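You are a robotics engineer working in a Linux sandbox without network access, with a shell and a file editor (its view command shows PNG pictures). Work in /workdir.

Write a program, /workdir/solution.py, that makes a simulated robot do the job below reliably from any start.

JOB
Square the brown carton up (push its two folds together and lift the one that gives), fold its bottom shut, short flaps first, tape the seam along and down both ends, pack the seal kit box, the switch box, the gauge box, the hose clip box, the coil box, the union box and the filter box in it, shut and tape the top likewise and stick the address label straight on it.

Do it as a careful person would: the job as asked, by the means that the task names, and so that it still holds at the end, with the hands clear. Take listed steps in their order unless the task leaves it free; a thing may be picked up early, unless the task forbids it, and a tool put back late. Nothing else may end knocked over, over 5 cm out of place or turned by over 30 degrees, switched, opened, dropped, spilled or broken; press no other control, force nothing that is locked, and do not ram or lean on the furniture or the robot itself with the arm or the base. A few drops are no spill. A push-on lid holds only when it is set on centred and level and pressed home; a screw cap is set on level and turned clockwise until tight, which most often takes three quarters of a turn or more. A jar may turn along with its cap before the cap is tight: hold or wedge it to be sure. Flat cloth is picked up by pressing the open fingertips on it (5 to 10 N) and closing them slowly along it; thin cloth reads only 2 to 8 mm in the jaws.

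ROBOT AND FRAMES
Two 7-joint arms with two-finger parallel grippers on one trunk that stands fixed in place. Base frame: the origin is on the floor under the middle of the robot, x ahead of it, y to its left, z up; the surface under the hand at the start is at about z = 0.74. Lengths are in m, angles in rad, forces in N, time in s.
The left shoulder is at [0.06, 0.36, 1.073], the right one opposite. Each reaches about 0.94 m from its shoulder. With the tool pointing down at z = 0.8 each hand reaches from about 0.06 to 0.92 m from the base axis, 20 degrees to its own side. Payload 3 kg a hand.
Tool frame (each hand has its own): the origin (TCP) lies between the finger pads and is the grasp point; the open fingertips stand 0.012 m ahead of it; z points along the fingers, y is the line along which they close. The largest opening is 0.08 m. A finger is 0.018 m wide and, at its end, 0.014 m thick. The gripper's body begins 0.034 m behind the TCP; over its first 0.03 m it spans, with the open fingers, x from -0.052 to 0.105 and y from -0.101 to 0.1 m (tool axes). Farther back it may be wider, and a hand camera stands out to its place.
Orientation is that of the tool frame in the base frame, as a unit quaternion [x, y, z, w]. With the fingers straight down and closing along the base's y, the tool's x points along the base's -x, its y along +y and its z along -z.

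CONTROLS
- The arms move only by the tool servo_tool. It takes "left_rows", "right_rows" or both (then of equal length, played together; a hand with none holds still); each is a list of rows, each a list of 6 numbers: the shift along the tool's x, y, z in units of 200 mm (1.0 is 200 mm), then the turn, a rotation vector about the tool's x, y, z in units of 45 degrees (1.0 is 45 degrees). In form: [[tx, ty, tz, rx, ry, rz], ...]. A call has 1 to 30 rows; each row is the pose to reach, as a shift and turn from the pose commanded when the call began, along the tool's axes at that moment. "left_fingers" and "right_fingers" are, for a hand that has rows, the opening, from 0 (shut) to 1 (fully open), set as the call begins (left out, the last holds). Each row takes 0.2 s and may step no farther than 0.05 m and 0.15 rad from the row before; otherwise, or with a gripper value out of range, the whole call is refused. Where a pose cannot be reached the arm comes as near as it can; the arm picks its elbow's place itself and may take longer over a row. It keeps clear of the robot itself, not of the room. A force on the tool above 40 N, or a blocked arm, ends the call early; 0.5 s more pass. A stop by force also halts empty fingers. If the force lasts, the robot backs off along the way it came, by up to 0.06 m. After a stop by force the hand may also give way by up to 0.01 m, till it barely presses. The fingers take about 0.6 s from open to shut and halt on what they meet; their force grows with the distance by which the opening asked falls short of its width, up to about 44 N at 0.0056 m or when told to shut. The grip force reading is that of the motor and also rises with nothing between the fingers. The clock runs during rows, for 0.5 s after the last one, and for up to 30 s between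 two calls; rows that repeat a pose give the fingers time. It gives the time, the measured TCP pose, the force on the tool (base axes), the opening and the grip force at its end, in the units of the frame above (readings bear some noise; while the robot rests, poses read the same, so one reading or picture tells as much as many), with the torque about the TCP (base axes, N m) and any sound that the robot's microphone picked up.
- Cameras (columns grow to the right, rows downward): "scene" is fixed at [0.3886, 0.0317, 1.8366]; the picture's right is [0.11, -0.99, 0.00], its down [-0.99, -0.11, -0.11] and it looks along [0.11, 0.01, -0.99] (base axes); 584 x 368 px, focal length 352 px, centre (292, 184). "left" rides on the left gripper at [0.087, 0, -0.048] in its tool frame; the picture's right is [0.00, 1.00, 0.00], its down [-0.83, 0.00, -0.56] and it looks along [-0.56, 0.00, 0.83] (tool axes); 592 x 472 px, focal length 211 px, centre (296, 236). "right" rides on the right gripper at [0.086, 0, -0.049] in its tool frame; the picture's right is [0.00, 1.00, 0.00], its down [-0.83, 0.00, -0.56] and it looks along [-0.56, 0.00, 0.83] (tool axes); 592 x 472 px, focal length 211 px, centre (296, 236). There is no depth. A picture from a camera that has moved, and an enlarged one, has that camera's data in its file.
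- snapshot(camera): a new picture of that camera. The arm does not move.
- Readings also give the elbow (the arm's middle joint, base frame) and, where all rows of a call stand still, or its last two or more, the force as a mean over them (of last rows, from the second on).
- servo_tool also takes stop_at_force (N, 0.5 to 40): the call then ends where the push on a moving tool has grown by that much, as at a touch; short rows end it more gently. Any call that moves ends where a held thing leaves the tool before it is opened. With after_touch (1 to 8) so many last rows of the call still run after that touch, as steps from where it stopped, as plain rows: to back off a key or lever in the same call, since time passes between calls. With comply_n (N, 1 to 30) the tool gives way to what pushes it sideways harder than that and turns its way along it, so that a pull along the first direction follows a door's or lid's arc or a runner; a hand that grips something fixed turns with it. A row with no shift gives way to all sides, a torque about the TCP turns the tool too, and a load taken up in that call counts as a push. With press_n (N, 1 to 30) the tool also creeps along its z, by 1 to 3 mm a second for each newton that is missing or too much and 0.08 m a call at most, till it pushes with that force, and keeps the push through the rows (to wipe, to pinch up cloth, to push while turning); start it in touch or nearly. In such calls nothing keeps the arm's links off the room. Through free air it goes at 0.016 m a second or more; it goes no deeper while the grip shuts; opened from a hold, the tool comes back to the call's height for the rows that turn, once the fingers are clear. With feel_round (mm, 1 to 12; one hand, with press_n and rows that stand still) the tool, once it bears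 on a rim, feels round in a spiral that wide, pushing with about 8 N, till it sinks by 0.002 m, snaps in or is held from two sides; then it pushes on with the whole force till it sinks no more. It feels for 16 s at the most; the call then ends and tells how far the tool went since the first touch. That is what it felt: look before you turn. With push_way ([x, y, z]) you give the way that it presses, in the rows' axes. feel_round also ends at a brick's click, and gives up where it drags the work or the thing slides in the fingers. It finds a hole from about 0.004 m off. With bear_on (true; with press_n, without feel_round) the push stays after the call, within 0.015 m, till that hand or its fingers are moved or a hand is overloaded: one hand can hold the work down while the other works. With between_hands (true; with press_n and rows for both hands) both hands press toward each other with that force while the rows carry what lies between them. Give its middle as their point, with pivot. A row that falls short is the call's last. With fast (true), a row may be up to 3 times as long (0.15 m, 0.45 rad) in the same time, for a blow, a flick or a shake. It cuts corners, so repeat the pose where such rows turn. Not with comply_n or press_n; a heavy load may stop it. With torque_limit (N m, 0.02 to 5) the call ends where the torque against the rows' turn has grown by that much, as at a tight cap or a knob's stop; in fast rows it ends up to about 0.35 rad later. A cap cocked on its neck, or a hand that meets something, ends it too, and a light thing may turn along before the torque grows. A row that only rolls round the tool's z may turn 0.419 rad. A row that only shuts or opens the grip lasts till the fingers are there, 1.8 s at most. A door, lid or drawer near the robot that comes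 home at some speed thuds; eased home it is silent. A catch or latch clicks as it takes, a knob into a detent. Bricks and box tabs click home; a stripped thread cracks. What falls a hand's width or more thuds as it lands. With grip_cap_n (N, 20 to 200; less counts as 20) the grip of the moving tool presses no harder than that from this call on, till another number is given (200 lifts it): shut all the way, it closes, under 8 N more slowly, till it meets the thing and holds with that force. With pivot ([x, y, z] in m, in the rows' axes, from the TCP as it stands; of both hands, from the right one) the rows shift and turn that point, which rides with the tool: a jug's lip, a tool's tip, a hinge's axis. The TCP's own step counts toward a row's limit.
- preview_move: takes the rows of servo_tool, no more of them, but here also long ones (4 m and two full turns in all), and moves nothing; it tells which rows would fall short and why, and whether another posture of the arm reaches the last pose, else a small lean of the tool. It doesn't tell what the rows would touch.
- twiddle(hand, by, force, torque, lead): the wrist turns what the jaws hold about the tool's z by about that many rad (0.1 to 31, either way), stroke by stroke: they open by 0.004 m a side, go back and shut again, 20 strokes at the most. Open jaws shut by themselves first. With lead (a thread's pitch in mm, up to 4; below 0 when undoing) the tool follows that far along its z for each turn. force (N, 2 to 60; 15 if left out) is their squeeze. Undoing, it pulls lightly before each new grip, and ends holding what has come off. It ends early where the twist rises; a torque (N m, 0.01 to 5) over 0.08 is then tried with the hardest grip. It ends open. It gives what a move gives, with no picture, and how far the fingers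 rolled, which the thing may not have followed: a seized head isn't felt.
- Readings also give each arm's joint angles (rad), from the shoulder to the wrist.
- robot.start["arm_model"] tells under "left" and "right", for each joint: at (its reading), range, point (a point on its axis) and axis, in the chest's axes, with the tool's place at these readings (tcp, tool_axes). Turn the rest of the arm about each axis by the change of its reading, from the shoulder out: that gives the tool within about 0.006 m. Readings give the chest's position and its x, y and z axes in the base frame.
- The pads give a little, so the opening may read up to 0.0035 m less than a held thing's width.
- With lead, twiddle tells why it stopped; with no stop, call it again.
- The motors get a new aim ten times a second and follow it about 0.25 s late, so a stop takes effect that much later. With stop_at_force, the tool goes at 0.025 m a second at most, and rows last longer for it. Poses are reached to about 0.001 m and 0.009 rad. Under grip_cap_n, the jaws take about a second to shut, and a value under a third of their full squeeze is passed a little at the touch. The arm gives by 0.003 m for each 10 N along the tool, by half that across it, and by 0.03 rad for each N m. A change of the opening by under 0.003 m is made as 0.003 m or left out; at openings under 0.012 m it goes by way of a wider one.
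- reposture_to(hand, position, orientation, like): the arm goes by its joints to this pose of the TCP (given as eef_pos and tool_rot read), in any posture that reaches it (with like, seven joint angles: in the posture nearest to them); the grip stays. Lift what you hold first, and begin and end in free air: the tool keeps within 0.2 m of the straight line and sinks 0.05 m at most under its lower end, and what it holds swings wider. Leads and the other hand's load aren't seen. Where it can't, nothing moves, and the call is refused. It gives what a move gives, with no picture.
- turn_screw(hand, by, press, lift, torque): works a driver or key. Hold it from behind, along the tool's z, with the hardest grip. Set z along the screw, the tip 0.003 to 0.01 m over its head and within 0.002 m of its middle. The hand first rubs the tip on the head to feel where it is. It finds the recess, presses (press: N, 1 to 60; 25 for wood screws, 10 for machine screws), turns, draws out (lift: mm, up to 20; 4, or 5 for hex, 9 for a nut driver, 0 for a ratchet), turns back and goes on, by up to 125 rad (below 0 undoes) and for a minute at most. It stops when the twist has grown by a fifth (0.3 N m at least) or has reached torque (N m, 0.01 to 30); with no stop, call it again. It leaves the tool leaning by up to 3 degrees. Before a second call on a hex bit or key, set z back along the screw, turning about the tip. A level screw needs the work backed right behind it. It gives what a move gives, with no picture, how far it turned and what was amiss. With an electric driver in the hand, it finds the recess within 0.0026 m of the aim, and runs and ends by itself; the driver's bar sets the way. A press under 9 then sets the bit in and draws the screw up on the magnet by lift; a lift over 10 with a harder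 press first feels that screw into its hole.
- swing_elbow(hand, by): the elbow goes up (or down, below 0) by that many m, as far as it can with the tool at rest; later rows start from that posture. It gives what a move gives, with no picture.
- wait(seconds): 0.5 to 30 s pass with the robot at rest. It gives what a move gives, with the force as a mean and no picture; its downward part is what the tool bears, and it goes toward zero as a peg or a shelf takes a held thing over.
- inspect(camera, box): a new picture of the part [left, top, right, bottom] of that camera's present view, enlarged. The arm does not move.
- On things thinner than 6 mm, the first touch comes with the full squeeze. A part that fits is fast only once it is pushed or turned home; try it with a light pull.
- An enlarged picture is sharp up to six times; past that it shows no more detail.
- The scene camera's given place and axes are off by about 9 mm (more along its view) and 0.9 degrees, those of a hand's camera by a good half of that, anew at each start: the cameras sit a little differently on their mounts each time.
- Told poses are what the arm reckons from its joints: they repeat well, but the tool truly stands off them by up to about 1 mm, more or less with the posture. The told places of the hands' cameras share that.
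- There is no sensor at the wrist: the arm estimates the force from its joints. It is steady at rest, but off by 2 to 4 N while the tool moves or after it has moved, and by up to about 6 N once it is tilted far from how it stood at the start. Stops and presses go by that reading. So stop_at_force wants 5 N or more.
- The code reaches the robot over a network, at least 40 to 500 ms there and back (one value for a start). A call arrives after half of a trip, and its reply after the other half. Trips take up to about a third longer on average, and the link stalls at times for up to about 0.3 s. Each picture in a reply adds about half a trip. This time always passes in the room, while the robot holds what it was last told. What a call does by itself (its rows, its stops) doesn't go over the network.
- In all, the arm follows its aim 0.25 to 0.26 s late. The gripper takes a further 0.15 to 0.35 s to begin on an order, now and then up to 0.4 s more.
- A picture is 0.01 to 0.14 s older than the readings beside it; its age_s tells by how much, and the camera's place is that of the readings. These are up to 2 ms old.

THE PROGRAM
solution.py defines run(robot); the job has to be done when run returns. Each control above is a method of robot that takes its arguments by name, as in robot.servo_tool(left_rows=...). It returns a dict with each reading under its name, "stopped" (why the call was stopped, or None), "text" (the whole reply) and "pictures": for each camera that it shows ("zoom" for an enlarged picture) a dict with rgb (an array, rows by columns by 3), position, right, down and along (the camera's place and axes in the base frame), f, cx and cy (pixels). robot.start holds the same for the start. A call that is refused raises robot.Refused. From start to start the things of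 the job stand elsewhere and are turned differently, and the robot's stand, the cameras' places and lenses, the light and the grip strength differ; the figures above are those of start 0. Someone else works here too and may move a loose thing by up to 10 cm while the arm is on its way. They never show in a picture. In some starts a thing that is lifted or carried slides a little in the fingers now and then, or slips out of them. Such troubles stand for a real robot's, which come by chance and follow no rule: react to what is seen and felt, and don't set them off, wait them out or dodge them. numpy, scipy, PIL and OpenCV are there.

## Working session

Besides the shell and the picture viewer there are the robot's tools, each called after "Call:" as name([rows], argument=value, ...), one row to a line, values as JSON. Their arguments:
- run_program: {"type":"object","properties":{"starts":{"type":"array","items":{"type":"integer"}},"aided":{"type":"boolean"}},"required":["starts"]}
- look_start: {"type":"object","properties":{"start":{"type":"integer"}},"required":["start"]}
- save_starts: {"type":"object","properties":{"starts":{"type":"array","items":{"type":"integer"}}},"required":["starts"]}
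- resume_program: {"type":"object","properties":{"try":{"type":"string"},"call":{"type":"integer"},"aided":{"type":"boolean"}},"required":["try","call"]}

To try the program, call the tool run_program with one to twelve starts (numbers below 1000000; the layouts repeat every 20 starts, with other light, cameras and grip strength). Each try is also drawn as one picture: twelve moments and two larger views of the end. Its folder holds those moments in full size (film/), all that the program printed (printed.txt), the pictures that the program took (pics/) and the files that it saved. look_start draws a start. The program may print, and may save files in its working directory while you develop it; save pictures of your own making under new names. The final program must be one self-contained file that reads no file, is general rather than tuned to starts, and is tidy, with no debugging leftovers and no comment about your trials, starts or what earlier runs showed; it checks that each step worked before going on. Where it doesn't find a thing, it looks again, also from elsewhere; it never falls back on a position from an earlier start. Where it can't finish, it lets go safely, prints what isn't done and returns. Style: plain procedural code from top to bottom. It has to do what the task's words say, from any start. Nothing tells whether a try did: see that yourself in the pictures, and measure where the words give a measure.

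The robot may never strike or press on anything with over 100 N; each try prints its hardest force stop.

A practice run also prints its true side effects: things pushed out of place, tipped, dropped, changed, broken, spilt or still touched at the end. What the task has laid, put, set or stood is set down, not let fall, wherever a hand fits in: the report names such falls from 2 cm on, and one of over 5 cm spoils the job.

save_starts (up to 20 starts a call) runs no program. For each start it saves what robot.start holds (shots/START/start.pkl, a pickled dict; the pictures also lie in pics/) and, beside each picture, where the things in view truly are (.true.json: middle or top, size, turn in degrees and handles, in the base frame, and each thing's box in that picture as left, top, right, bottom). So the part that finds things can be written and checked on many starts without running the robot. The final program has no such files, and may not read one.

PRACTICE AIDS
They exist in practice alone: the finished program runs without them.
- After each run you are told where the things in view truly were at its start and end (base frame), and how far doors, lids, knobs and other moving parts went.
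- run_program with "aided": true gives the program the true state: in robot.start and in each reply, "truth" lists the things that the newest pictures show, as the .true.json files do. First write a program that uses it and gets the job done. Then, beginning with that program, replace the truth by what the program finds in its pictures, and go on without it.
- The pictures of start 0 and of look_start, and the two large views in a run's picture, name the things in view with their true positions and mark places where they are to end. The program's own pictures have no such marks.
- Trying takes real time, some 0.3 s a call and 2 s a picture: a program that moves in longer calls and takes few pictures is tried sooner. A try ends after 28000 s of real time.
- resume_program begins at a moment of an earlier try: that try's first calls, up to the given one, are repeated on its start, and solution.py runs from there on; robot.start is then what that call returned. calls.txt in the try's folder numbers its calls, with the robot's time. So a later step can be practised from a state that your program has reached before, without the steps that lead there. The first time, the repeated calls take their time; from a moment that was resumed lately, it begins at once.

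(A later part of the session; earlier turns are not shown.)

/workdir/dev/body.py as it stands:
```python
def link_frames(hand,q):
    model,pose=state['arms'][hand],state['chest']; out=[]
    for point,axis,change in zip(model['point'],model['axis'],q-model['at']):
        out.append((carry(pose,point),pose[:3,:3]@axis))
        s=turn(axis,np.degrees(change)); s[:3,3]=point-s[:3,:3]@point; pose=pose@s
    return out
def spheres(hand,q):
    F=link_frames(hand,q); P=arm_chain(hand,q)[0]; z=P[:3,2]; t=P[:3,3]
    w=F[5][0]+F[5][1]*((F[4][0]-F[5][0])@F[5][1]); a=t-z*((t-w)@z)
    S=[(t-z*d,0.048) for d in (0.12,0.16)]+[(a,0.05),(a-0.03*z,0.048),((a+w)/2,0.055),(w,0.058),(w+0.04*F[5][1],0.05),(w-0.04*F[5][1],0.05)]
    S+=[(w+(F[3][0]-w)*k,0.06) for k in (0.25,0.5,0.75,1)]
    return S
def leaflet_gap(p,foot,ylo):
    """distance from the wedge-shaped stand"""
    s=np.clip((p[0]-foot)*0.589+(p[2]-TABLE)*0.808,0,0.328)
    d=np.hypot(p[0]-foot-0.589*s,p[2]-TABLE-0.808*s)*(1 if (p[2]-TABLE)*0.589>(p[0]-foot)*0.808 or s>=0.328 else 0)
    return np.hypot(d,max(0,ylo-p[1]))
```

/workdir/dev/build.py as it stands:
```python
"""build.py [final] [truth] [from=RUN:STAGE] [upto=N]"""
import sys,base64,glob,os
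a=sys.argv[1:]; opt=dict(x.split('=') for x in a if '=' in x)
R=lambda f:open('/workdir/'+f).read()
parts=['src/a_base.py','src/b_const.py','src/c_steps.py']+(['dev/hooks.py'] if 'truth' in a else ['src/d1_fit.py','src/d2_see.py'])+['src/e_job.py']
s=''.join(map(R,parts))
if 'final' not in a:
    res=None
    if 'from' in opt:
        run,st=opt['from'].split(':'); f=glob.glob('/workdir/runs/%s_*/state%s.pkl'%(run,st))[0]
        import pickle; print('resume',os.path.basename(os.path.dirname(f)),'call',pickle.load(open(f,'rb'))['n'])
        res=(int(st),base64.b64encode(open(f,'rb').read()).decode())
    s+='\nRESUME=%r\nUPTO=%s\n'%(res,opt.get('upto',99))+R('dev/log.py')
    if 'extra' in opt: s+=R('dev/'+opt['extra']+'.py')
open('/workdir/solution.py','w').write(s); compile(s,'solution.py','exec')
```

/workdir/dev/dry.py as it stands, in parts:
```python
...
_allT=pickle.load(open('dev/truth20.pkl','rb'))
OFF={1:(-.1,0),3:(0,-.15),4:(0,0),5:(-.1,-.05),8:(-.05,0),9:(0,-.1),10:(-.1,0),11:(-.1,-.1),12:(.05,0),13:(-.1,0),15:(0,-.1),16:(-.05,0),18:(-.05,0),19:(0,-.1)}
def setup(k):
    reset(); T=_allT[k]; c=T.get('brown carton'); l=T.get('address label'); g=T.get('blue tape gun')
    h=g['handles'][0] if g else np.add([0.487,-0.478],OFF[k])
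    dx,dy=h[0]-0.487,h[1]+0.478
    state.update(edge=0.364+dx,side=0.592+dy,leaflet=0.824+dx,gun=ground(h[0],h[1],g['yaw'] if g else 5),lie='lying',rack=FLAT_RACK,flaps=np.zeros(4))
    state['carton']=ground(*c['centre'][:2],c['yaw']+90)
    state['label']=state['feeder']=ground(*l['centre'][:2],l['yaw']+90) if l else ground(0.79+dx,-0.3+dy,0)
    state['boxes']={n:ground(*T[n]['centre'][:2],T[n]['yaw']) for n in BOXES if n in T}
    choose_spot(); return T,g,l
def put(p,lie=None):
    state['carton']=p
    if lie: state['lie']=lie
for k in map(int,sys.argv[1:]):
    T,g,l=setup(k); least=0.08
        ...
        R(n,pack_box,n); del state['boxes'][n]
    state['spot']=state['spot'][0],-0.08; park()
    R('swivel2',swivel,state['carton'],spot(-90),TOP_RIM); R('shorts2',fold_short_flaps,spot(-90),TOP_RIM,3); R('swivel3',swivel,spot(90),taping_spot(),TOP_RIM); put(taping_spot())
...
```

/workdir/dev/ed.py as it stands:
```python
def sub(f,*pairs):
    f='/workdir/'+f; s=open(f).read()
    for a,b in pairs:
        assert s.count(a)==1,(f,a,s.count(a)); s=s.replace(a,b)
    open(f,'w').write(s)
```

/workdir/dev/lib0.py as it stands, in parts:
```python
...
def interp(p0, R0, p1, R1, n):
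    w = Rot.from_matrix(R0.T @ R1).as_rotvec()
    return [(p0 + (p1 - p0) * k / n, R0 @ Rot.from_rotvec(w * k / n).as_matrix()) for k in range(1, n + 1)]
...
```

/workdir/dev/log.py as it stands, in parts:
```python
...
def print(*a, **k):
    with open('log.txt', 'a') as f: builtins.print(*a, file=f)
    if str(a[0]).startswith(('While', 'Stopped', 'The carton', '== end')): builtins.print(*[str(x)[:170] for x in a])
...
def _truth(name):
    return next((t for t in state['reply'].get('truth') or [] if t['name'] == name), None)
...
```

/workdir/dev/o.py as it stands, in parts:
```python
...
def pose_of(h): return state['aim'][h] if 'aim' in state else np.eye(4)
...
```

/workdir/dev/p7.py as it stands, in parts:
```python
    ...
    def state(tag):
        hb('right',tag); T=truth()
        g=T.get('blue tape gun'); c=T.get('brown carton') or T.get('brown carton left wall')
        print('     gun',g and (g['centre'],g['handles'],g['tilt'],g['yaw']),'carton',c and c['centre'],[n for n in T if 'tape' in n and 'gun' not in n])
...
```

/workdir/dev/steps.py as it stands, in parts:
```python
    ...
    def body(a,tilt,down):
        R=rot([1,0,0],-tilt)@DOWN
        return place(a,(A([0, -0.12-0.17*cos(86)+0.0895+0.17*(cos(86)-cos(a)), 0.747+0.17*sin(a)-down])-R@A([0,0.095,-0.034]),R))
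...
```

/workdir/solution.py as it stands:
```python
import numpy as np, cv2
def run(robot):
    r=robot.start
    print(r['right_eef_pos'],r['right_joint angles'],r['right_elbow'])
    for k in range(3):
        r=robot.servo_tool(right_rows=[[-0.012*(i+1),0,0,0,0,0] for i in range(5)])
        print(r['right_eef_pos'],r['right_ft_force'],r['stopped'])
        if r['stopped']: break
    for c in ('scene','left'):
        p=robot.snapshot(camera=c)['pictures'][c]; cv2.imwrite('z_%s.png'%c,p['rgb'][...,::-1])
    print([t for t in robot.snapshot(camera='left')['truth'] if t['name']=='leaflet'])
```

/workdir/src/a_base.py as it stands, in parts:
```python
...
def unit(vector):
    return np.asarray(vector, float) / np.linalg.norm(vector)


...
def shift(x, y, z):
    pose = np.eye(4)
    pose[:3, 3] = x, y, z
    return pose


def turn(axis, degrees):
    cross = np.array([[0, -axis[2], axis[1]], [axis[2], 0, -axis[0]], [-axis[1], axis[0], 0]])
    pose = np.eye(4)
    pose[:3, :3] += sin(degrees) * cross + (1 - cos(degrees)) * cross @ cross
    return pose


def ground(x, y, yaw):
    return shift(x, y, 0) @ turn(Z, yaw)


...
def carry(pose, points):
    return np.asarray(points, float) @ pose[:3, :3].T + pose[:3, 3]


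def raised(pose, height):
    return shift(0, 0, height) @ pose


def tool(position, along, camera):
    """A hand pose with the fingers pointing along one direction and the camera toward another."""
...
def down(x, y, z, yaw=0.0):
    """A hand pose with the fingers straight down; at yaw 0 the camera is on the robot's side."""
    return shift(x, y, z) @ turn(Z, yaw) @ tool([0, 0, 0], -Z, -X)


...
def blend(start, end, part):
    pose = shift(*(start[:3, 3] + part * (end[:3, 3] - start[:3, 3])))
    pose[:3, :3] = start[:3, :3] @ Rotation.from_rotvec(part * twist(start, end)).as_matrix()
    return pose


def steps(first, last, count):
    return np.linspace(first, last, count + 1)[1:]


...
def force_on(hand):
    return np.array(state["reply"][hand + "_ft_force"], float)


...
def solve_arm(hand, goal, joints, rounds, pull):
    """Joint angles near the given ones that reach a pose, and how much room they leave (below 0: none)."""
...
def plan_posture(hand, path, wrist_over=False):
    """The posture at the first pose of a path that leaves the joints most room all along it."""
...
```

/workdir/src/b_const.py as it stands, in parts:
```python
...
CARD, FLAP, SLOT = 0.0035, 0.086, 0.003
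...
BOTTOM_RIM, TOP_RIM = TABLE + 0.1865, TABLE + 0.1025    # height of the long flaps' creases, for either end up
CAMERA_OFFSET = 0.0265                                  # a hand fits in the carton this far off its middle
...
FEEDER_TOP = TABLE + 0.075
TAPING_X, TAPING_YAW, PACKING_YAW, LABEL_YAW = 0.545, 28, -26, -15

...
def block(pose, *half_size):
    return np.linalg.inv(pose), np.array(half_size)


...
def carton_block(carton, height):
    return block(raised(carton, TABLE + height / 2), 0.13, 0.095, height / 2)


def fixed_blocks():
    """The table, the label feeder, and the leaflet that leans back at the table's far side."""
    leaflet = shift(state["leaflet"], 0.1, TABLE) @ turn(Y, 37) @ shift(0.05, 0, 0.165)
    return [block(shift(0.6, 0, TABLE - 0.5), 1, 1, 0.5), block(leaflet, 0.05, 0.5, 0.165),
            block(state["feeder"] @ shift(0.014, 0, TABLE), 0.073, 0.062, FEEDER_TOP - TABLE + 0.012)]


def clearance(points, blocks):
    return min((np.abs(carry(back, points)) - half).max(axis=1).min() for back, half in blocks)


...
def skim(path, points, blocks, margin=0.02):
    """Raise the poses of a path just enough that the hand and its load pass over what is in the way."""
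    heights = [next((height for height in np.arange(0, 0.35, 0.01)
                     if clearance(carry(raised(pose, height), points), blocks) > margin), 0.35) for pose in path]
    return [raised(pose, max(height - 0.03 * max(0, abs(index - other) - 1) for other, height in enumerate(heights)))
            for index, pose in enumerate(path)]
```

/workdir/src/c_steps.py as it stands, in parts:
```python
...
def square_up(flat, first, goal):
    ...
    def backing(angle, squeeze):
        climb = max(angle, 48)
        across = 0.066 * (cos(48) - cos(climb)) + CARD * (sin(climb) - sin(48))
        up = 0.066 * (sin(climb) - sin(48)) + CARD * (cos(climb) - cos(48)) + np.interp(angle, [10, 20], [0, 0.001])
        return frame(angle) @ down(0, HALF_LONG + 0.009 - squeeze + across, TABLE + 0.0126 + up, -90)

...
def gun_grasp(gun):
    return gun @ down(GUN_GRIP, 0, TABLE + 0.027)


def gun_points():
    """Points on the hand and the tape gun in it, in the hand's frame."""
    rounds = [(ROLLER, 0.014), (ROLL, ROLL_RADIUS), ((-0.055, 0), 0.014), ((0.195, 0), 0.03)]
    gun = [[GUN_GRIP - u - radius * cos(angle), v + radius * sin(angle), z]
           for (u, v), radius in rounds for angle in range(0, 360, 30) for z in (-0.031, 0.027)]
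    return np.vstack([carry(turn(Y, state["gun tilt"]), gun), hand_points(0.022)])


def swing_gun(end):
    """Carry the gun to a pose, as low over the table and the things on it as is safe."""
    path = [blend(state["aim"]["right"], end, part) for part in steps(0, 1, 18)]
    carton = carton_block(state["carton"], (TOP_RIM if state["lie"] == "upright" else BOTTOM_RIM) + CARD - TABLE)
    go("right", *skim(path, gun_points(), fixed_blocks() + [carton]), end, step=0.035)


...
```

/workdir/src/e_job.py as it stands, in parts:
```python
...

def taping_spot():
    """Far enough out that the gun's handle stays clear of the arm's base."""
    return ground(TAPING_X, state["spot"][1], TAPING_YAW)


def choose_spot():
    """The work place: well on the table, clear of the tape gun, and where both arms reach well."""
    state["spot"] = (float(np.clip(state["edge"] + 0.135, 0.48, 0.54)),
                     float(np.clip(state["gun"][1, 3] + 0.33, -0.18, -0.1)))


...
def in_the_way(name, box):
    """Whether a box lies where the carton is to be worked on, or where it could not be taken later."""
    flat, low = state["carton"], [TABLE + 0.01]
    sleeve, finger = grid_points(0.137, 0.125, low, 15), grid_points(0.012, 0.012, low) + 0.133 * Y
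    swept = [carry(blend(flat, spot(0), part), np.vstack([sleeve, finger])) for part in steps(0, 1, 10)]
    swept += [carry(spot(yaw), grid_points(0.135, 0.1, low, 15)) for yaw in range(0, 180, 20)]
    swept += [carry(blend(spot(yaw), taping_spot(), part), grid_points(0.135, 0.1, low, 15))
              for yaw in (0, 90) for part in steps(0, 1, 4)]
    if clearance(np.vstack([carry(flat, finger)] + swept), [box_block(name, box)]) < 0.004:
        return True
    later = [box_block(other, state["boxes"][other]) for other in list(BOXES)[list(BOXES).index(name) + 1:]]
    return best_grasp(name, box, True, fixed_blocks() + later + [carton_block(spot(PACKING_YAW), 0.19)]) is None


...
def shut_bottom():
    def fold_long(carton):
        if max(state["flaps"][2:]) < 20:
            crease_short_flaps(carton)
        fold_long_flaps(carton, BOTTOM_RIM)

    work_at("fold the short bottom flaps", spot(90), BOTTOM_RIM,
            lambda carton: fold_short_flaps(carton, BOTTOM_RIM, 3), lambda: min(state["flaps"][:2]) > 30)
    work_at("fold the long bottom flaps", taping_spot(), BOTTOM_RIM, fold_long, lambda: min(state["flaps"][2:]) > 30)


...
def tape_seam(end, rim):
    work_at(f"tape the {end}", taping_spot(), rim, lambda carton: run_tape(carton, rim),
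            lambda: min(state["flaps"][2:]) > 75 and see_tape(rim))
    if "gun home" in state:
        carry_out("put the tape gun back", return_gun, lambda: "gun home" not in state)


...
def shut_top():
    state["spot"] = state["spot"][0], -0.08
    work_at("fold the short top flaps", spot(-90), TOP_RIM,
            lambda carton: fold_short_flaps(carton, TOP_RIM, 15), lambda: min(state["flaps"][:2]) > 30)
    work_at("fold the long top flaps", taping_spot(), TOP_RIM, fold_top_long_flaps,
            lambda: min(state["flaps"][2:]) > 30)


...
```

View /tmp/m.png

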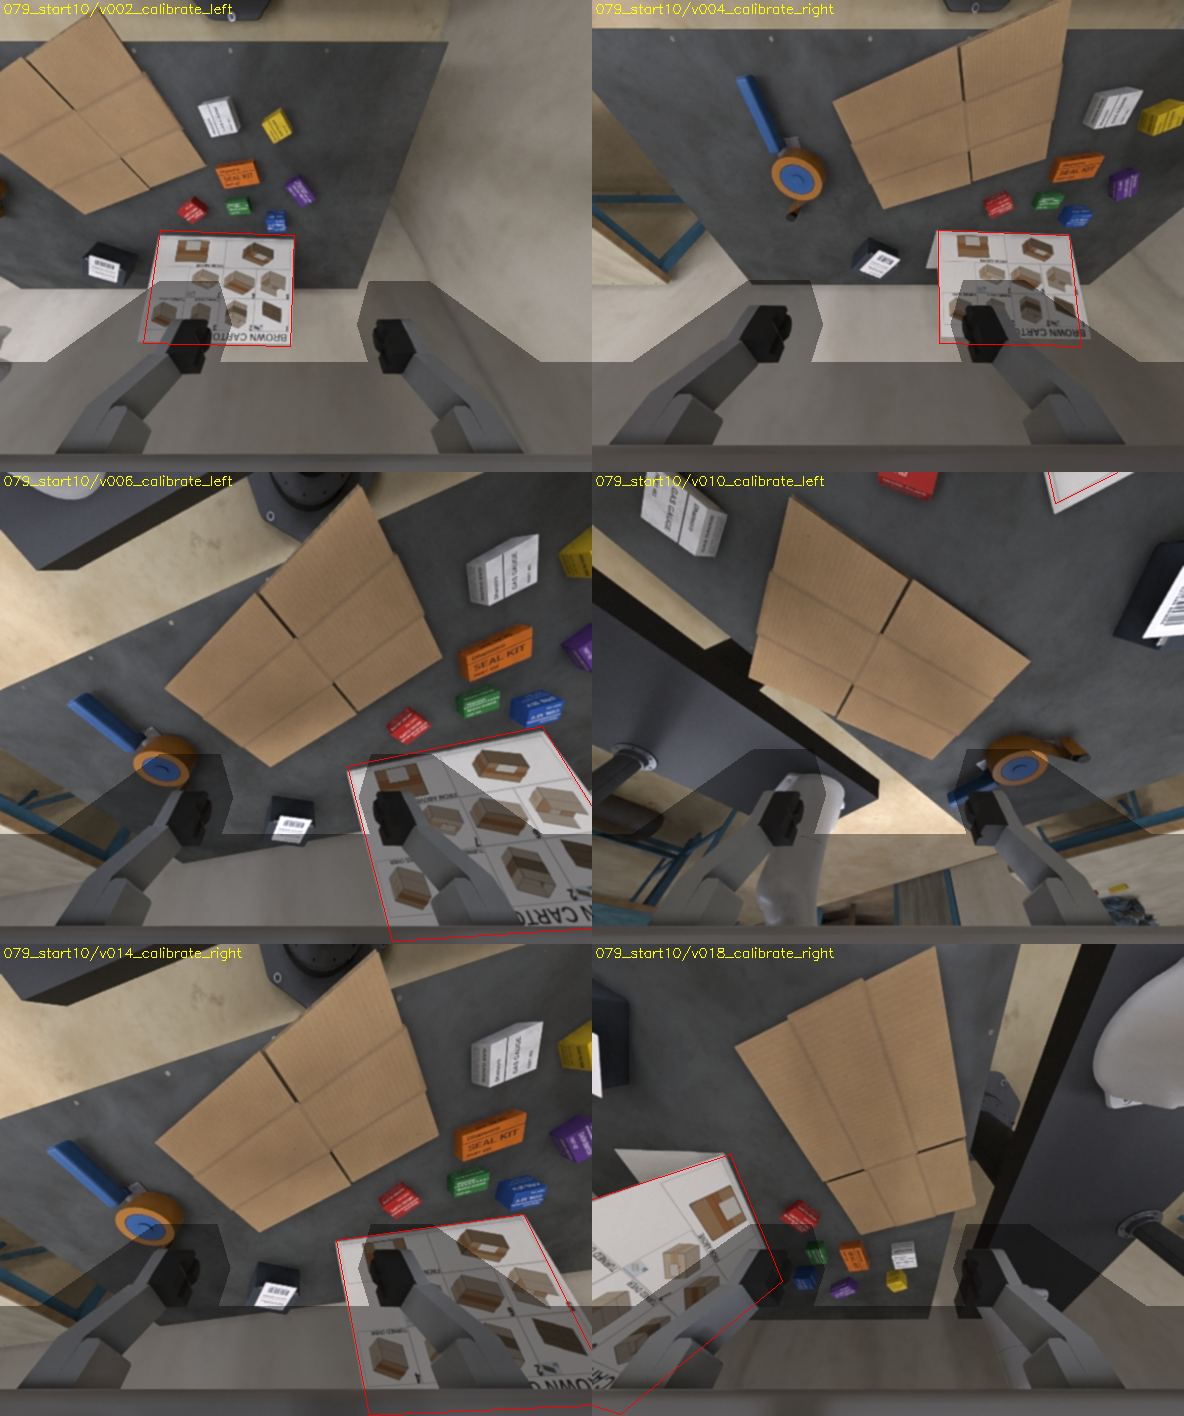

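```bash
cd /workdir && sed -i 's/0\.589/0.452/g; s/0\.808/0.892/g; s/0\.328/0.297/g' dev/body.py && cat > /tmp/t.py <<'EOF'
exec(open('/workdir/dev/o.py').read()); exec(open('/workdir/dev/body.py').read())
state['gun tilt']=0; GP=gun_points()
def ev(x,y,yaw,rim,foot):
    carton=ground(x,y,yaw); top,end=rim+CARD,HALF_LONG+CARD+ROLLER_RADIUS; level=0.0135; wall=-HALF_LONG-CARD-level
    def gun(x,h,lean): return carton@tool([x,0,top+h],Y,[-cos(lean),0,sin(lean)])@shift(ROLLER[0]-GUN_GRIP,-ROLLER[1],0)
    S=[(end+0.025,0.04,92),(end+0.012,-0.055,92),(0.114,0.02,92),(0.025,0.01,98),(-0.04,0.01,70),(-0.116,0.01,45),(wall-0.012,0.015,30),(wall-0.012,-0.014,12),(wall,-0.04,12),(wall,-0.072,24),(wall-0.028,-0.072,50)]
    q=plan_posture('right',[down(0.54,-0.48,0.8,5)])[1] if 'q0' not in state else state['q0']; state['q0']=q
    a=down(0.54,-0.48,0.8,5)
    for k in steps(0,1,8): q,r=solve_arm('right',blend(a,gun(*S[0]),k),q,5,0.1)
    room=lf=col=9
    for s in S:
        P=gun(*s); q,r=solve_arm('right',P,q,8,0.1); room=min(room,r); pts=carry(P,GP)
        if s[0]>0.1: lf=min(lf,*[leaflet_gap(p,foot,-9)-r for p,r in spheres('right',q)],*[leaflet_gap(p,foot,-9) for p in pts])
        else: col=min(col,np.hypot(pts[:,0]-0.06,pts[:,1]+0.36).min())
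    return '%3d/%3d/%2d'%(1000*lf,1000*col,100*room)
print('ref bottom',ev(0.5,-0.15,28,BOTTOM_RIM,0.824),ev(0.545,-0.15,28,BOTTOM_RIM,0.824),ev(0.545,-0.18,28,BOTTOM_RIM,0.824),'top',ev(0.545,-0.085,32,TOP_RIM,0.824))
for rim,ys in ((TOP_RIM,(-0.12,-0.08,-0.04,0,0.04)),(BOTTOM_RIM,(-0.18,-0.14,-0.1,-0.06))):
  for yaw in (10,18,28):
    for x in (0.47,0.5,0.525): print('top' if rim==TOP_RIM else 'bot',yaw,x,*[ev(x,y,yaw,rim,0.724) for y in ys],sep='   ')
EOF
python3 /tmp/t.py
```

```text
ref bottom 133/ 50/18  92/ 91/30  92/ 86/33 top  48/120/17
top   10   0.47    45/ 78/-17    45/117/-29    45/157/-15    45/197/-8    45/237/-2
top   10   0.5    19/ 86/-8    19/123/-8    19/162/-6    19/201/-3    19/240/ 2
top   10   0.525     0/ 99/-3     0/133/-3     0/169/-1     0/207/ 1     0/245/ 8
top   18   0.47    43/ 41/-4    43/ 72/-6    43/108/-6    43/147/-4    43/186/-1
top   18   0.5    17/ 68/ 0    17/ 90/ 0    17/121/ 0    17/157/ 1    17/194/ 5
top   18   0.525     0/ 92/ 8     0/109/ 5     0/136/ 6     0/168/ 8     0/203/12
top   28   0.47    32/ 39/11    32/ 61/ 8    32/ 88/ 6    32/112/ 6    32/144/ 8
top   28   0.5     5/ 69/20     5/ 83/16     5/111/15     5/135/15     5/162/17
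top   28   0.525   -16/ 89/27   -16/105/24   -16/128/22   -16/155/22   -16/179/ 7
bot   10   0.47    83/ 19/-14    83/ 58/-27    83/ 98/-48    83/137/-57
bot   10   0.5    57/ 41/-8    57/ 69/-15    57/104/-34    57/142/-40
bot   10   0.525    34/ 65/-4    34/ 85/-8    34/116/-10    34/151/-10
bot   18   0.47    81/ 16/-2    81/ 34/-7    81/ 55/-11    81/ 90/-16
bot   18   0.5    55/ 37/ 1    55/ 64/-2    55/ 77/-5    55/105/-6
bot   18   0.525    32/ 61/ 8    32/ 81/ 2    32/ 99/-1    32/122/-2
bot   28   0.47    70/ 11/16    70/ 40/ 9    70/ 47/ 3    70/ 78/ 0
bot   28   0.5    44/ 41/23    44/ 57/17    44/ 74/11    44/ 96/ 8
bot   28   0.525    23/ 66/30    23/ 77/23    23/ 98/18    23/115/15
```

```bash
cd /workdir && cat > /tmp/t.py <<'EOF'
exec(open('/workdir/dev/o.py').read()); exec(open('/workdir/dev/body.py').read())
state['gun tilt']=0; GP=gun_points()
def hand_blocks(P):
    return [block(P@shift(x,0,z),*half) for x,z,half in ((0,-0.065,(0.032,0.104,0.035)),(0.0265,-0.065,(0.079,0.03,0.035)),(0,-0.2,(0.055,0.055,0.1)))]
def ev(c,g,rim,bulge,way):
    carton=ground(*c); top,end=rim+CARD,HALF_LONG+CARD+ROLLER_RADIUS
    e=carton@tool([end+0.025,0,top+0.04],Y,[-cos(92),0,sin(92)])@shift(ROLLER[0]-GUN_GRIP,-ROLLER[1],0)
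    a=raised(gun_grasp(ground(*g)),0.025); L=hand_blocks(carton@down(-0.08,0,top+0.004))
    path=[shift(*(bulge*sin(180*k)*unit(way)))@blend(a,e,k) for k in steps(0,1,18)]
    path=skim(path,GP,[block(shift(0.6,0,TABLE-0.5),1,1,0.5),carton_block(carton,top-TABLE)])
    cl=[clearance(carry(p,GP),L) for p in path]; k=int(np.argmin(cl)); i=np.argmin([clearance(carry(path[k],p[None]),L) for p in GP])
    return '%4d k%d %s'%(1000*cl[k],k,np.round(GP[i],2) if bulge==0 else '')
for c,g,rim in (((.545,-.151,28),(.387,-.478,5),BOTTOM_RIM),((.545,-.18,28),(.398,-.595,5),BOTTOM_RIM),((.548,-.15,28),(.487,-.478,5),BOTTOM_RIM),((.545,-.18,28),(.487,-.528,5),BOTTOM_RIM),((.545,-.085,32),(.487,-.478,5),TOP_RIM),((.525,-.125,28),(.387,-.478,5),BOTTOM_RIM),((.48,0,32),(.387,-.478,5),TOP_RIM)):
    print(c,g,ev(c,g,rim,0,X),*[ev(c,g,rim,b,w) for w in ([1,-1,0],[0,-1,0]) for b in (0.04,0.08)],sep=' | ')
EOF
python3 /tmp/t.py
```

```text
(0.545, -0.151, 28) | (0.387, -0.478, 5) |  -28 k9 [0.12 0.   0.03] |  -17 k7  |    7 k8  |  -16 k8  |    3 k8 
(0.545, -0.18, 28) | (0.398, -0.595, 5) |  -13 k8 [0.1  0.01 0.03] |   10 k8  |   32 k9  |    7 k8  |   24 k12 
(0.548, -0.15, 28) | (0.487, -0.478, 5) |  -16 k6 [0.12 0.01 0.03] |    4 k8  |   30 k8  |    0 k8  |   18 k9 
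(0.545, -0.18, 28) | (0.487, -0.528, 5) |  -20 k7 [0.12 0.01 0.03] |    7 k8  |   39 k8  |    0 k8  |   24 k9 
(0.545, -0.085, 32) | (0.487, -0.478, 5) |    4 k7 [0.1  0.01 0.03] |   28 k8  |   50 k9  |   19 k11  |   35 k12 
(0.525, -0.125, 28) | (0.387, -0.478, 5) |  -16 k9 [0.12 0.01 0.03] |   -7 k8  |   23 k8  |   -9 k8  |   15 k9 
(0.48, 0, 32) | (0.387, -0.478, 5) |   12 k11 [ 0.12 -0.01  0.03] |   32 k11  |   60 k12  |   26 k11  |   34 k12 
```

```bash
cd /workdir && cat > dev/sq2.py <<'EOF'

_mv = move
def move(paths, **k):
    n = max(len(p) for p in paths.values())
    if n < 20: return _mv(paths, **k)
    def rep(i):
        w = _truth('brown carton left wall') or {}; c = _truth('brown carton')
        builtins.print(i, 'rack', w.get('now'), 'tilt', c['tilt'], c['centre'], c['yaw'], 'L', force_on('left'), '%.4f' % pose_of('left')[2, 3], 'R', force_on('right'), '%.4f' % pose_of('right')[2, 3])
    rep(0)
    for i in range(0, 16, 2):
        _mv({h: p[i:i + 2] for h, p in paths.items()}, **k); rep(i + 2)
    raise SystemExit
EOF
python3 dev/build.py from=079:2 extra=sq2 >/dev/null; python3 - <<'EOF'
exec(open('/workdir/dev/ed.py').read())
sub('dev/build.py',("glob.glob('/workdir/runs/%s_*/state%s.pkl'%(run,st))[0]","glob.glob('/workdir/runs/%s/state%s.pkl'%(run if '_' in run else run+'_*',st))[0]"))
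EOF
python3 dev/build.py from=079_start10:2 extra=sq2
```

```text
resume 079_start10 call 37
```

Call:
resume_program(try="079_start10", call=37, aided=true)

```text
start 10: the program ran to its end; ended at 115 s after 38 calls; force stops 1, the hardest at 40 N; side effects: spares carton right is still touched; spares carton back is still touched; spares carton left is still touched; picture: runs/081_start10/film.png
truly, at the start (base frame, m): brown carton middle [0.399, -0.126, 0.742], turned -70.0 degrees; seal kit box middle [0.504, 0.106, 0.752], turned 100.0 degrees; brown carton inside top [0.358, -0.141, 0.828], turned -70.0 degrees; switch box middle [0.55, 0.254, 0.754], turned 35.0 degrees; gauge box middle [0.38, 0.094, 0.758], turned -170.0 degrees; hose clip box middle [0.609, -0.038, 0.755], turned -54.0 degrees; coil box middle [0.645, 0.188, 0.76], turned -86.0 degrees; union box middle [0.596, 0.089, 0.753], turned 96.0 degrees; filter box middle [0.395, 0.205, 0.759], turned -151.0 degrees; address label middle [0.798, -0.362, 0.815], turned -125.0 degrees; brown carton back top flap middle [0.546, -0.253, 0.752], turned to 0.0 degrees (shut 90.0, open 0.0); brown carton back wall middle [0.458, -0.285, 0.752], turned to 178.0 degrees (shut 90.0, open 0.0); leaflet middle [0.822, 0.022, 0.873], turned -93.0 degrees; brown carton left top flap middle [0.472, -0.062, 0.749], turned to 0.0 degrees (shut 90.0, open 0.0); label feeder middle [0.819, -0.376, 0.777], turned -125.0 degrees; brown carton front top flap middle [0.488, -0.093, 0.742], turned to 0.0 degrees (shut 90.0, open 0.0)
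truly, at the end (base frame, m): brown carton middle [0.44, -0.156, 0.742], turned -80.0 degrees; seal kit box middle [0.504, 0.106, 0.752], turned 100.0 degrees; brown carton inside top [0.397, -0.164, 0.828], turned -80.0 degrees; switch box middle [0.55, 0.254, 0.754], turned 35.0 degrees; gauge box middle [0.38, 0.094, 0.758], turned -170.0 degrees; hose clip box middle [0.454, 0.315, 0.755], turned -54.0 degrees; coil box middle [0.645, 0.188, 0.76], turned -86.0 degrees; union box middle [0.596, 0.089, 0.753], turned 96.0 degrees; filter box middle [0.395, 0.205, 0.759], turned -151.0 degrees; address label middle [0.798, -0.362, 0.815], turned -125.0 degrees; brown carton left wall middle [0.431, -0.103, 0.797], turned to 37.6 degrees (shut 90.0, open 0.0); brown carton right wall middle [0.473, -0.342, 0.794], turned to 37.6 degrees (shut 90.0, open 0.0); brown carton left bottom flap middle [0.342, -0.119, 0.797], turned to 0.1 degrees (shut 90.0, open 0.0); brown carton left top flap middle [0.52, -0.088, 0.797], turned to 0.1 degrees (shut 90.0, open 0.0); brown carton back wall middle [0.464, -0.289, 0.849], turned to 142.5 degrees (shut 90.0, open 0.0); brown carton right bottom flap middle [0.385, -0.358, 0.794], turned to -0.0 degrees (shut 90.0, open 0.0)
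truly, parts that move: brown carton back top flap turns from 90 (shut) to 0 (open) degrees: 0 at the start, 0 to 0 on the way, 0 at the end; brown carton back wall turns from 90 (shut) to 0 (open) degrees: 178 at the start, 142.5 to 178 on the way, 142.5 at the end; brown carton left top flap turns from 90 (shut) to 0 (open) degrees: 0 at the start, 0 to 0.1 on the way, 0.1 at the end; brown carton front top flap turns from 90 (shut) to 0 (open) degrees: 0 at the start, 0 to 0.1 on the way, 0.1 at the end; brown carton back bottom flap turns from 90 (shut) to 0 (open) degrees: 0 at the start, 0 to 0 on the way, 0 at the end; brown carton front bottom flap turns from 90 (shut) to 0 (open) degrees: 0 at the start, 0 to 0.1 on the way, 0.1 at the end; brown carton left bottom flap turns from 90 (shut) to 0 (open) degrees: 0 at the start, 0 to 0.1 on the way, 0.1 at the end; brown carton left wall turns from 90 (shut) to 0 (open) degrees: 2 at the start, 2 to 37.6 on the way, 37.6 at the end
0 rack 2.4 tilt 0 [0.4, -0.127, 0.742] -70.0 L [-10.1  24.7   8.9] 0.7524 R [  8.7 -23.3   1. ] 0.7577
2 rack 5.4 tilt 0 [0.4, -0.126, 0.742] -70.0 L [-10.1  25.2   7.8] 0.7524 R [  9.  -22.6   1.1] 0.7668
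4 rack 8.8 tilt 0 [0.4, -0.126, 0.742] -70.0 L [-10.4  25.8   8.5] 0.7525 R [  9.3 -24.5   2.3] 0.7767
6 rack 11.8 tilt 0 [0.4, -0.126, 0.742] -70.0 L [-10.3  25.9   7.5] 0.7525 R [ 10.1 -24.2   2.1] 0.7857
8 rack 14.8 tilt 0 [0.401, -0.126, 0.742] -70.0 L [-10.   25.    5.2] 0.7525 R [  7.5 -21.3   3.4] 0.7939
10 rack 17.9 tilt 0 [0.402, -0.128, 0.742] -71.0 L [-9.2 22.1  4.2] 0.7525 R [  7.9 -21.6   4.6] 0.8028
12 rack 21.1 tilt 0 [0.406, -0.13, 0.742] -71.0 L [-8.5 20.4  6.1] 0.7526 R [  7.2 -19.8   5.1] 0.8114
14 rack 29.5 tilt 0 [0.415, -0.138, 0.742] -74.0 L [-6.9 16.9  2.4] 0.7523 R [  4.3 -14.3   5.7] 0.8340
While trying to square the carton up: stopped in row 2 (left hand): the force on the tool passed its limit at 40 N (the readings are from after the stop); the commanded p
0 rack 3.6 tilt 0 [0.422, -0.144, 0.742] -75.0 L [-10.4  26.9   9.6] 0.7535 R [  6.6 -22.    1.9] 0.7623
2 rack 5.6 tilt 0 [0.422, -0.144, 0.742] -75.0 L [-9.9 26.4  9. ] 0.7534 R [  7.3 -26.1   2.6] 0.7681
4 rack 8.6 tilt 0 [0.422, -0.144, 0.742] -75.0 L [-9.9 26.6  9.5] 0.7534 R [  6.8 -23.3   3.5] 0.7768
6 rack 11.8 tilt 0 [0.422, -0.144, 0.742] -75.0 L [-10.1  26.9   9.2] 0.7533 R [  5.2 -22.7   5.2] 0.7862
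8 rack 14.9 tilt 0 [0.422, -0.144, 0.742] -75.0 L [-9.7 26.9  9.4] 0.7533 R [  4.8 -20.9   5.9] 0.7948
10 rack 17.9 tilt 0 [0.423, -0.145, 0.742] -76.0 L [-10.1  24.7   6.7] 0.7533 R [  5.7 -20.1   6.1] 0.8032
12 rack 21.2 tilt 0 [0.425, -0.147, 0.742] -76.0 L [-9.  23.5  6.2] 0.7529 R [  4.7 -18.9   5.4] 0.8124
14 rack 29.5 tilt 0 [0.433, -0.151, 0.742] -78.0 L [-7.2 18.5  3.9] 0.7530 R [  4.  -15.7   5.6] 0.8348
16 rack 37.6 tilt 0 [0.44, -0.156, 0.742] -80.0 L [-6.5 14.5  2.9] 0.7530 R [  2.2 -12.    7. ] 0.8547
== end: call 75 t=115
```

```bash
cd /workdir && python3 - <<'EOF'
exec(open('dev/ed.py').read())
sub('src/c_steps.py',
("np.interp(angle, [10, 20], [0, 0.001])","np.interp(angle, [6, 15], [0, 0.0014])"),("TABLE + 0.0126 + up","TABLE + 0.0142 + up"),
("((-0.055, 0), 0.014), ((0.195, 0), 0.03)]","((-0.055, 0), 0.014), ((0, 0), 0.014), ((0.195, 0), 0.03)]"),
('''    """Carry the gun to a pose, as low over the table and the things on it as is safe."""
    path = [blend(state["aim"]["right"], end, part) for part in steps(0, 1, 18)]
    carton = carton_block(state["carton"], (TOP_RIM if state["lie"] == "upright" else BOTTOM_RIM) + CARD - TABLE)
    go("right", *skim(path, gun_points(), fixed_blocks() + [carton]), end, step=0.035)
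''','''    """Carry the gun to a pose, round the left hand and as low over the table and the things on it as is safe."""
    carton = carton_block(state["carton"], (TOP_RIM if state["lie"] == "upright" else BOTTOM_RIM) + CARD - TABLE)
    points = gun_points()
    for bulge in np.arange(0, 0.09, 0.02):
        path = skim([shift(*(bulge * sin(180 * part) * (X - Y))) @ blend(state["aim"]["right"], end, part)
                     for part in steps(0, 1, 18)], points, fixed_blocks() + [carton])
        if clearance(np.vstack([carry(pose, points) for pose in path[2:-2]]), hand_blocks("left")) > 0.02:
            break
    go("right", *path, end, step=0.035)
'''))
sub('src/b_const.py',
("turn(Y, 37) @ shift(0.05, 0, 0.165)","turn(Y, 27) @ shift(0.05, 0, 0.15)"),("block(leaflet, 0.05, 0.5, 0.165)","block(leaflet, 0.05, 0.5, 0.15)"),
("def clearance(points, blocks):",'''def hand_blocks(hand):
    """The gripper's body, its camera and the wrist."""
    pose = state["aim"][hand]
    return [block(pose @ shift(0, 0, -0.065), 0.032, 0.104, 0.035), block(pose @ shift(0, 0, -0.2), 0.055, 0.055, 0.1),
            block(pose @ shift(CAMERA_OFFSET, 0, -0.065), 0.079, 0.03, 0.035)]


def clearance(points, blocks):'''),
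("TAPING_X, TAPING_YAW, PACKING_YAW, LABEL_YAW = 0.545, 28,","TAPING_YAW, PACKING_YAW, LABEL_YAW = 28,"))
sub('src/e_job.py',
('''def taping_spot():
    """Far enough out that the gun's handle stays clear of the arm's base."""
    return ground(TAPING_X, state["spot"][1], TAPING_YAW)''','''def taping_spot(rim):
    """Where the right hand stays clear of the leaflet at the far end, and the gun of the arm's base at the near one."""
    x = min(0.545, state["leaflet"] - (0.2 if rim == BOTTOM_RIM else 0.245))
    return ground(x, max(state["spot"][1], 2.7 * (0.545 - x) - 0.18), TAPING_YAW)'''),
("taping_spot(), part)","taping_spot(BOTTOM_RIM), part)"),
("taping_spot(), BOTTOM_RIM, fold_long, lambda: min","taping_spot(BOTTOM_RIM), BOTTOM_RIM, fold_long,\n            lambda: min"),
("taping_spot(), rim,","taping_spot(rim), rim,"),("taping_spot(), TOP_RIM","taping_spot(TOP_RIM), TOP_RIM"))
s=open('dev/dry.py').read(); i=s.index("state['spot']=state['spot'][0],-0.08")
s=s[:i].replace("taping_spot()","taping_spot(BOTTOM_RIM)")+s[i:].replace("taping_spot()","taping_spot(TOP_RIM)")
s=s.replace("10:(-.1,0)","10:(-.09,-.117)").replace("choose_spot(); return","""
    if 'leaflet' in T: state['leaflet']=T['leaflet']['centre'][0]-0.094
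    if k==10: state.update(edge=0.272,side=0.5)
    if k==1: state.update(leaflet=0.78)
    choose_spot(); return""").replace("if n in T}\n    \n","if n in T}\n")
s=s.replace("for k in map(","""_hb=hand_blocks; NB=[0]
def hand_blocks(h): NB[0]+=1; return _hb(h)
_sw=swing_gun
def swing_gun(e):
    NB[0]=0; _sw(e); print('   b%d'%(NB[0]-1))
for k in map(""")
open('dev/dry.py','w').write(s)
EOF
time (timeout 570 python3 dev/dry.py 0 1 2 3 4 5 6 7 8 9 > /tmp/dryA.txt 2>&1 &  timeout 570 python3 dev/dry.py 10 11 12 13 14 15 16 17 18 19 > /tmp/dryB.txt 2>&1; wait); cat /tmp/dryA.txt /tmp/dryB.txt | sed 's/  */ /g; s/ spot.*//' | cut -c1-200 | tr '\n' ' ' | sed 's/layout/\nlayout/g; s/  */ /g'
```

```text
layout 0 b2 b0 b1 b0 
layout 1 aside coil box [ 0.33 0.29 -174. ] [ 0.38 0.38 -174. ] False b3 b0 b2 b0 
layout 2 aside union box [ 0.8 -0.03 -156. ] [ 0.47 0.3 -156. ] False b0 b0 b0 b0 
layout 3 aside union box [ 0.62 0.15 87. ] [ 0.51 0.33 87. ] False b1 b0 b0 b0 label r (0.06, ('take_label', 0.74, -0.45, 0.95), array([-0.8 , 0.66, 0.48, 1.84, -1.69, -0.29, -0.56])) 
layout 4 b3 b0 tape r (-0.01, ('swing_gun', 0.72, -0.18, 1.13), array([-0.16, 1.11, 0.42, 0.52, 0.79, 2.14, 1.17])) b1 b0 
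layout 5 aside switch box [ 0.65 -0.01 39. ] [ 0.43 0.17 39. ] False aside union box [ 0.68 0.22 45. ] [ 0.5 0.42 45. ] False aside filter box [ 0.35 0.25 71. ] [ 0.38 0.43 71. ] False b2 b0 NO POSTURE left fold_top_long_flaps [ 0.48 -0.01 1.01] longs2 l (-0.1, ('fold_top_long_flaps', 0.48, 0.0, 1.04), array([ 0.77, -0.11, -0.07, 2.43, 0.41, 0.42, 2.08])) b1 b0 tape2 l (0.06, ('run_tape', 0.46, 0.07, 0.88), array([ 1.96, -0.04, -1.25, 2.7 , 0.75, 0.12, -1.05])) shift2 l (0.06, ('tip_over', 0.41, 0.11, 0.82), array([ 0.46, -0.14, -0.17, 2.97, 2.32, 1.16, 0.3 ])) 
layout 6 aside coil box [ 0.77 0.03 60. ] [ 0.5 0.2 60. ] False b2 b0 b1 b0 
layout 7 aside hose clip box [ 0.79 0.03 -22. ] [ 0.62 0.3 -22. ] False b1 b0 b1 b0 
layout 8 b3 b0 b2 b0 
layout 9 b1 b0 b0 b0 
layout 10 aside hose clip box [ 0.61 -0.04 -54. ] [ 0.45 0.32 -54. ] False b1 b0 NO POSTURE left fold_top_long_flaps [ 0.49 -0.02 1.01] longs2 l (-0.11, ('fold_top_long_flaps', 0.48, -0.01, 1.04), array([ 0.89, -0.09, -0.17, 2.4 , 0.38, 0.41, 2.08])) b0 b0 
layout 11 aside seal kit box [ 0.35 0.32 -45. ] [ 0.56 0.35 -45. ] False aside hose clip box [ 0.65 -0.04 90. ] [ 0.43 0.41 90. ] False b1 b0 NO POSTURE left fold_top_long_flaps [ 0.48 -0.01 1.01] longs2 l (-0.1, ('fold_top_long_flaps', 0.48, 0.0, 1.04), array([ 0.74, -0.12, -0.03, 2.43, 0.42, 0.42, 2.08])) b0 b0 tape2 l (0.07, ('run_tape', 0.46, 0.07, 0.88), array([ 1.95, -0.06, -1.25, 2.71, 0.67, 0.11, -1. ])) shift2 l (0.06, ('tip_over', 0.41, 0.12, 0.82), array([ 0.46, -0.15, -0.18, 2.98, 2.31, 1.16, 0.3 ])) 
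layout 12 b2 b0 tape r (-0.01, ('swing_gun', 0.72, -0.17, 1.13), array([-0.12, 1.1 , 0.36, 0.54, 0.84, 2.13, 1.17])) b1 b0 
layout 13 aside seal kit box [ 0.31 0.32 115. ] [ 0.38 0.15 115. ] False aside switch box [ 0.41 0.38 -92. ] [ 0.46 0.44 -92. ] False b3 b0 NO POSTURE left fold_top_long_flaps [ 0.48 -0.01 1.01] longs2 l (-0.1, ('fold_top_long_flaps', 0.48, 0.0, 1.04), array([ 0.77, -0.11, -0.07, 2.43, 0.41, 0.42, 2.08])) b1 b0 tape2 l (0.06, ('run_tape', 0.46, 0.07, 0.88), array([ 1.96, -0.04, -1.25, 2.7 , 0.75, 0.12, -1.05])) shift2 l (0.06, ('tip_over', 0.41, 0.11, 0.82), array([ 0.46, -0.14, -0.17, 2.97, 2.32, 1.16, 0.3 ])) 
layout 14 aside union box [ 0.76 0.39 114. ] [ 0.44 0.35 114. ] False b3 b0 tape r (-0.01, ('swing_gun', 0.72, -0.14, 1.13), array([-0.09, 1.08, 0.37, 0.58, 0.84, 2.07, 1.17])) b2 b0 
layout 15 b1 b0 b0 b0 
layout 16 b3 b0 b2 b0 
layout 17 b1 b0 b1 b0 
layout 18 b3 b0 b2 b0 
layout 19 aside switch box [ 0.76 0.15 130. ] [ 0.45 0.2 130. ] False aside l (-0.02, ('set_box_down', 0.42, 0.33, 0.77), array([-0.25, 0.54, -0.07, 2.79, -0.91, -0.58, -3.4 ])) aside hose clip box [ 0.77 -0.05 43. ] [ 0.42 0.33 43. ] False b1 b0 b0 b0 
real	3m0.730s
user	5m53.804s
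sys	0m0.142s
```

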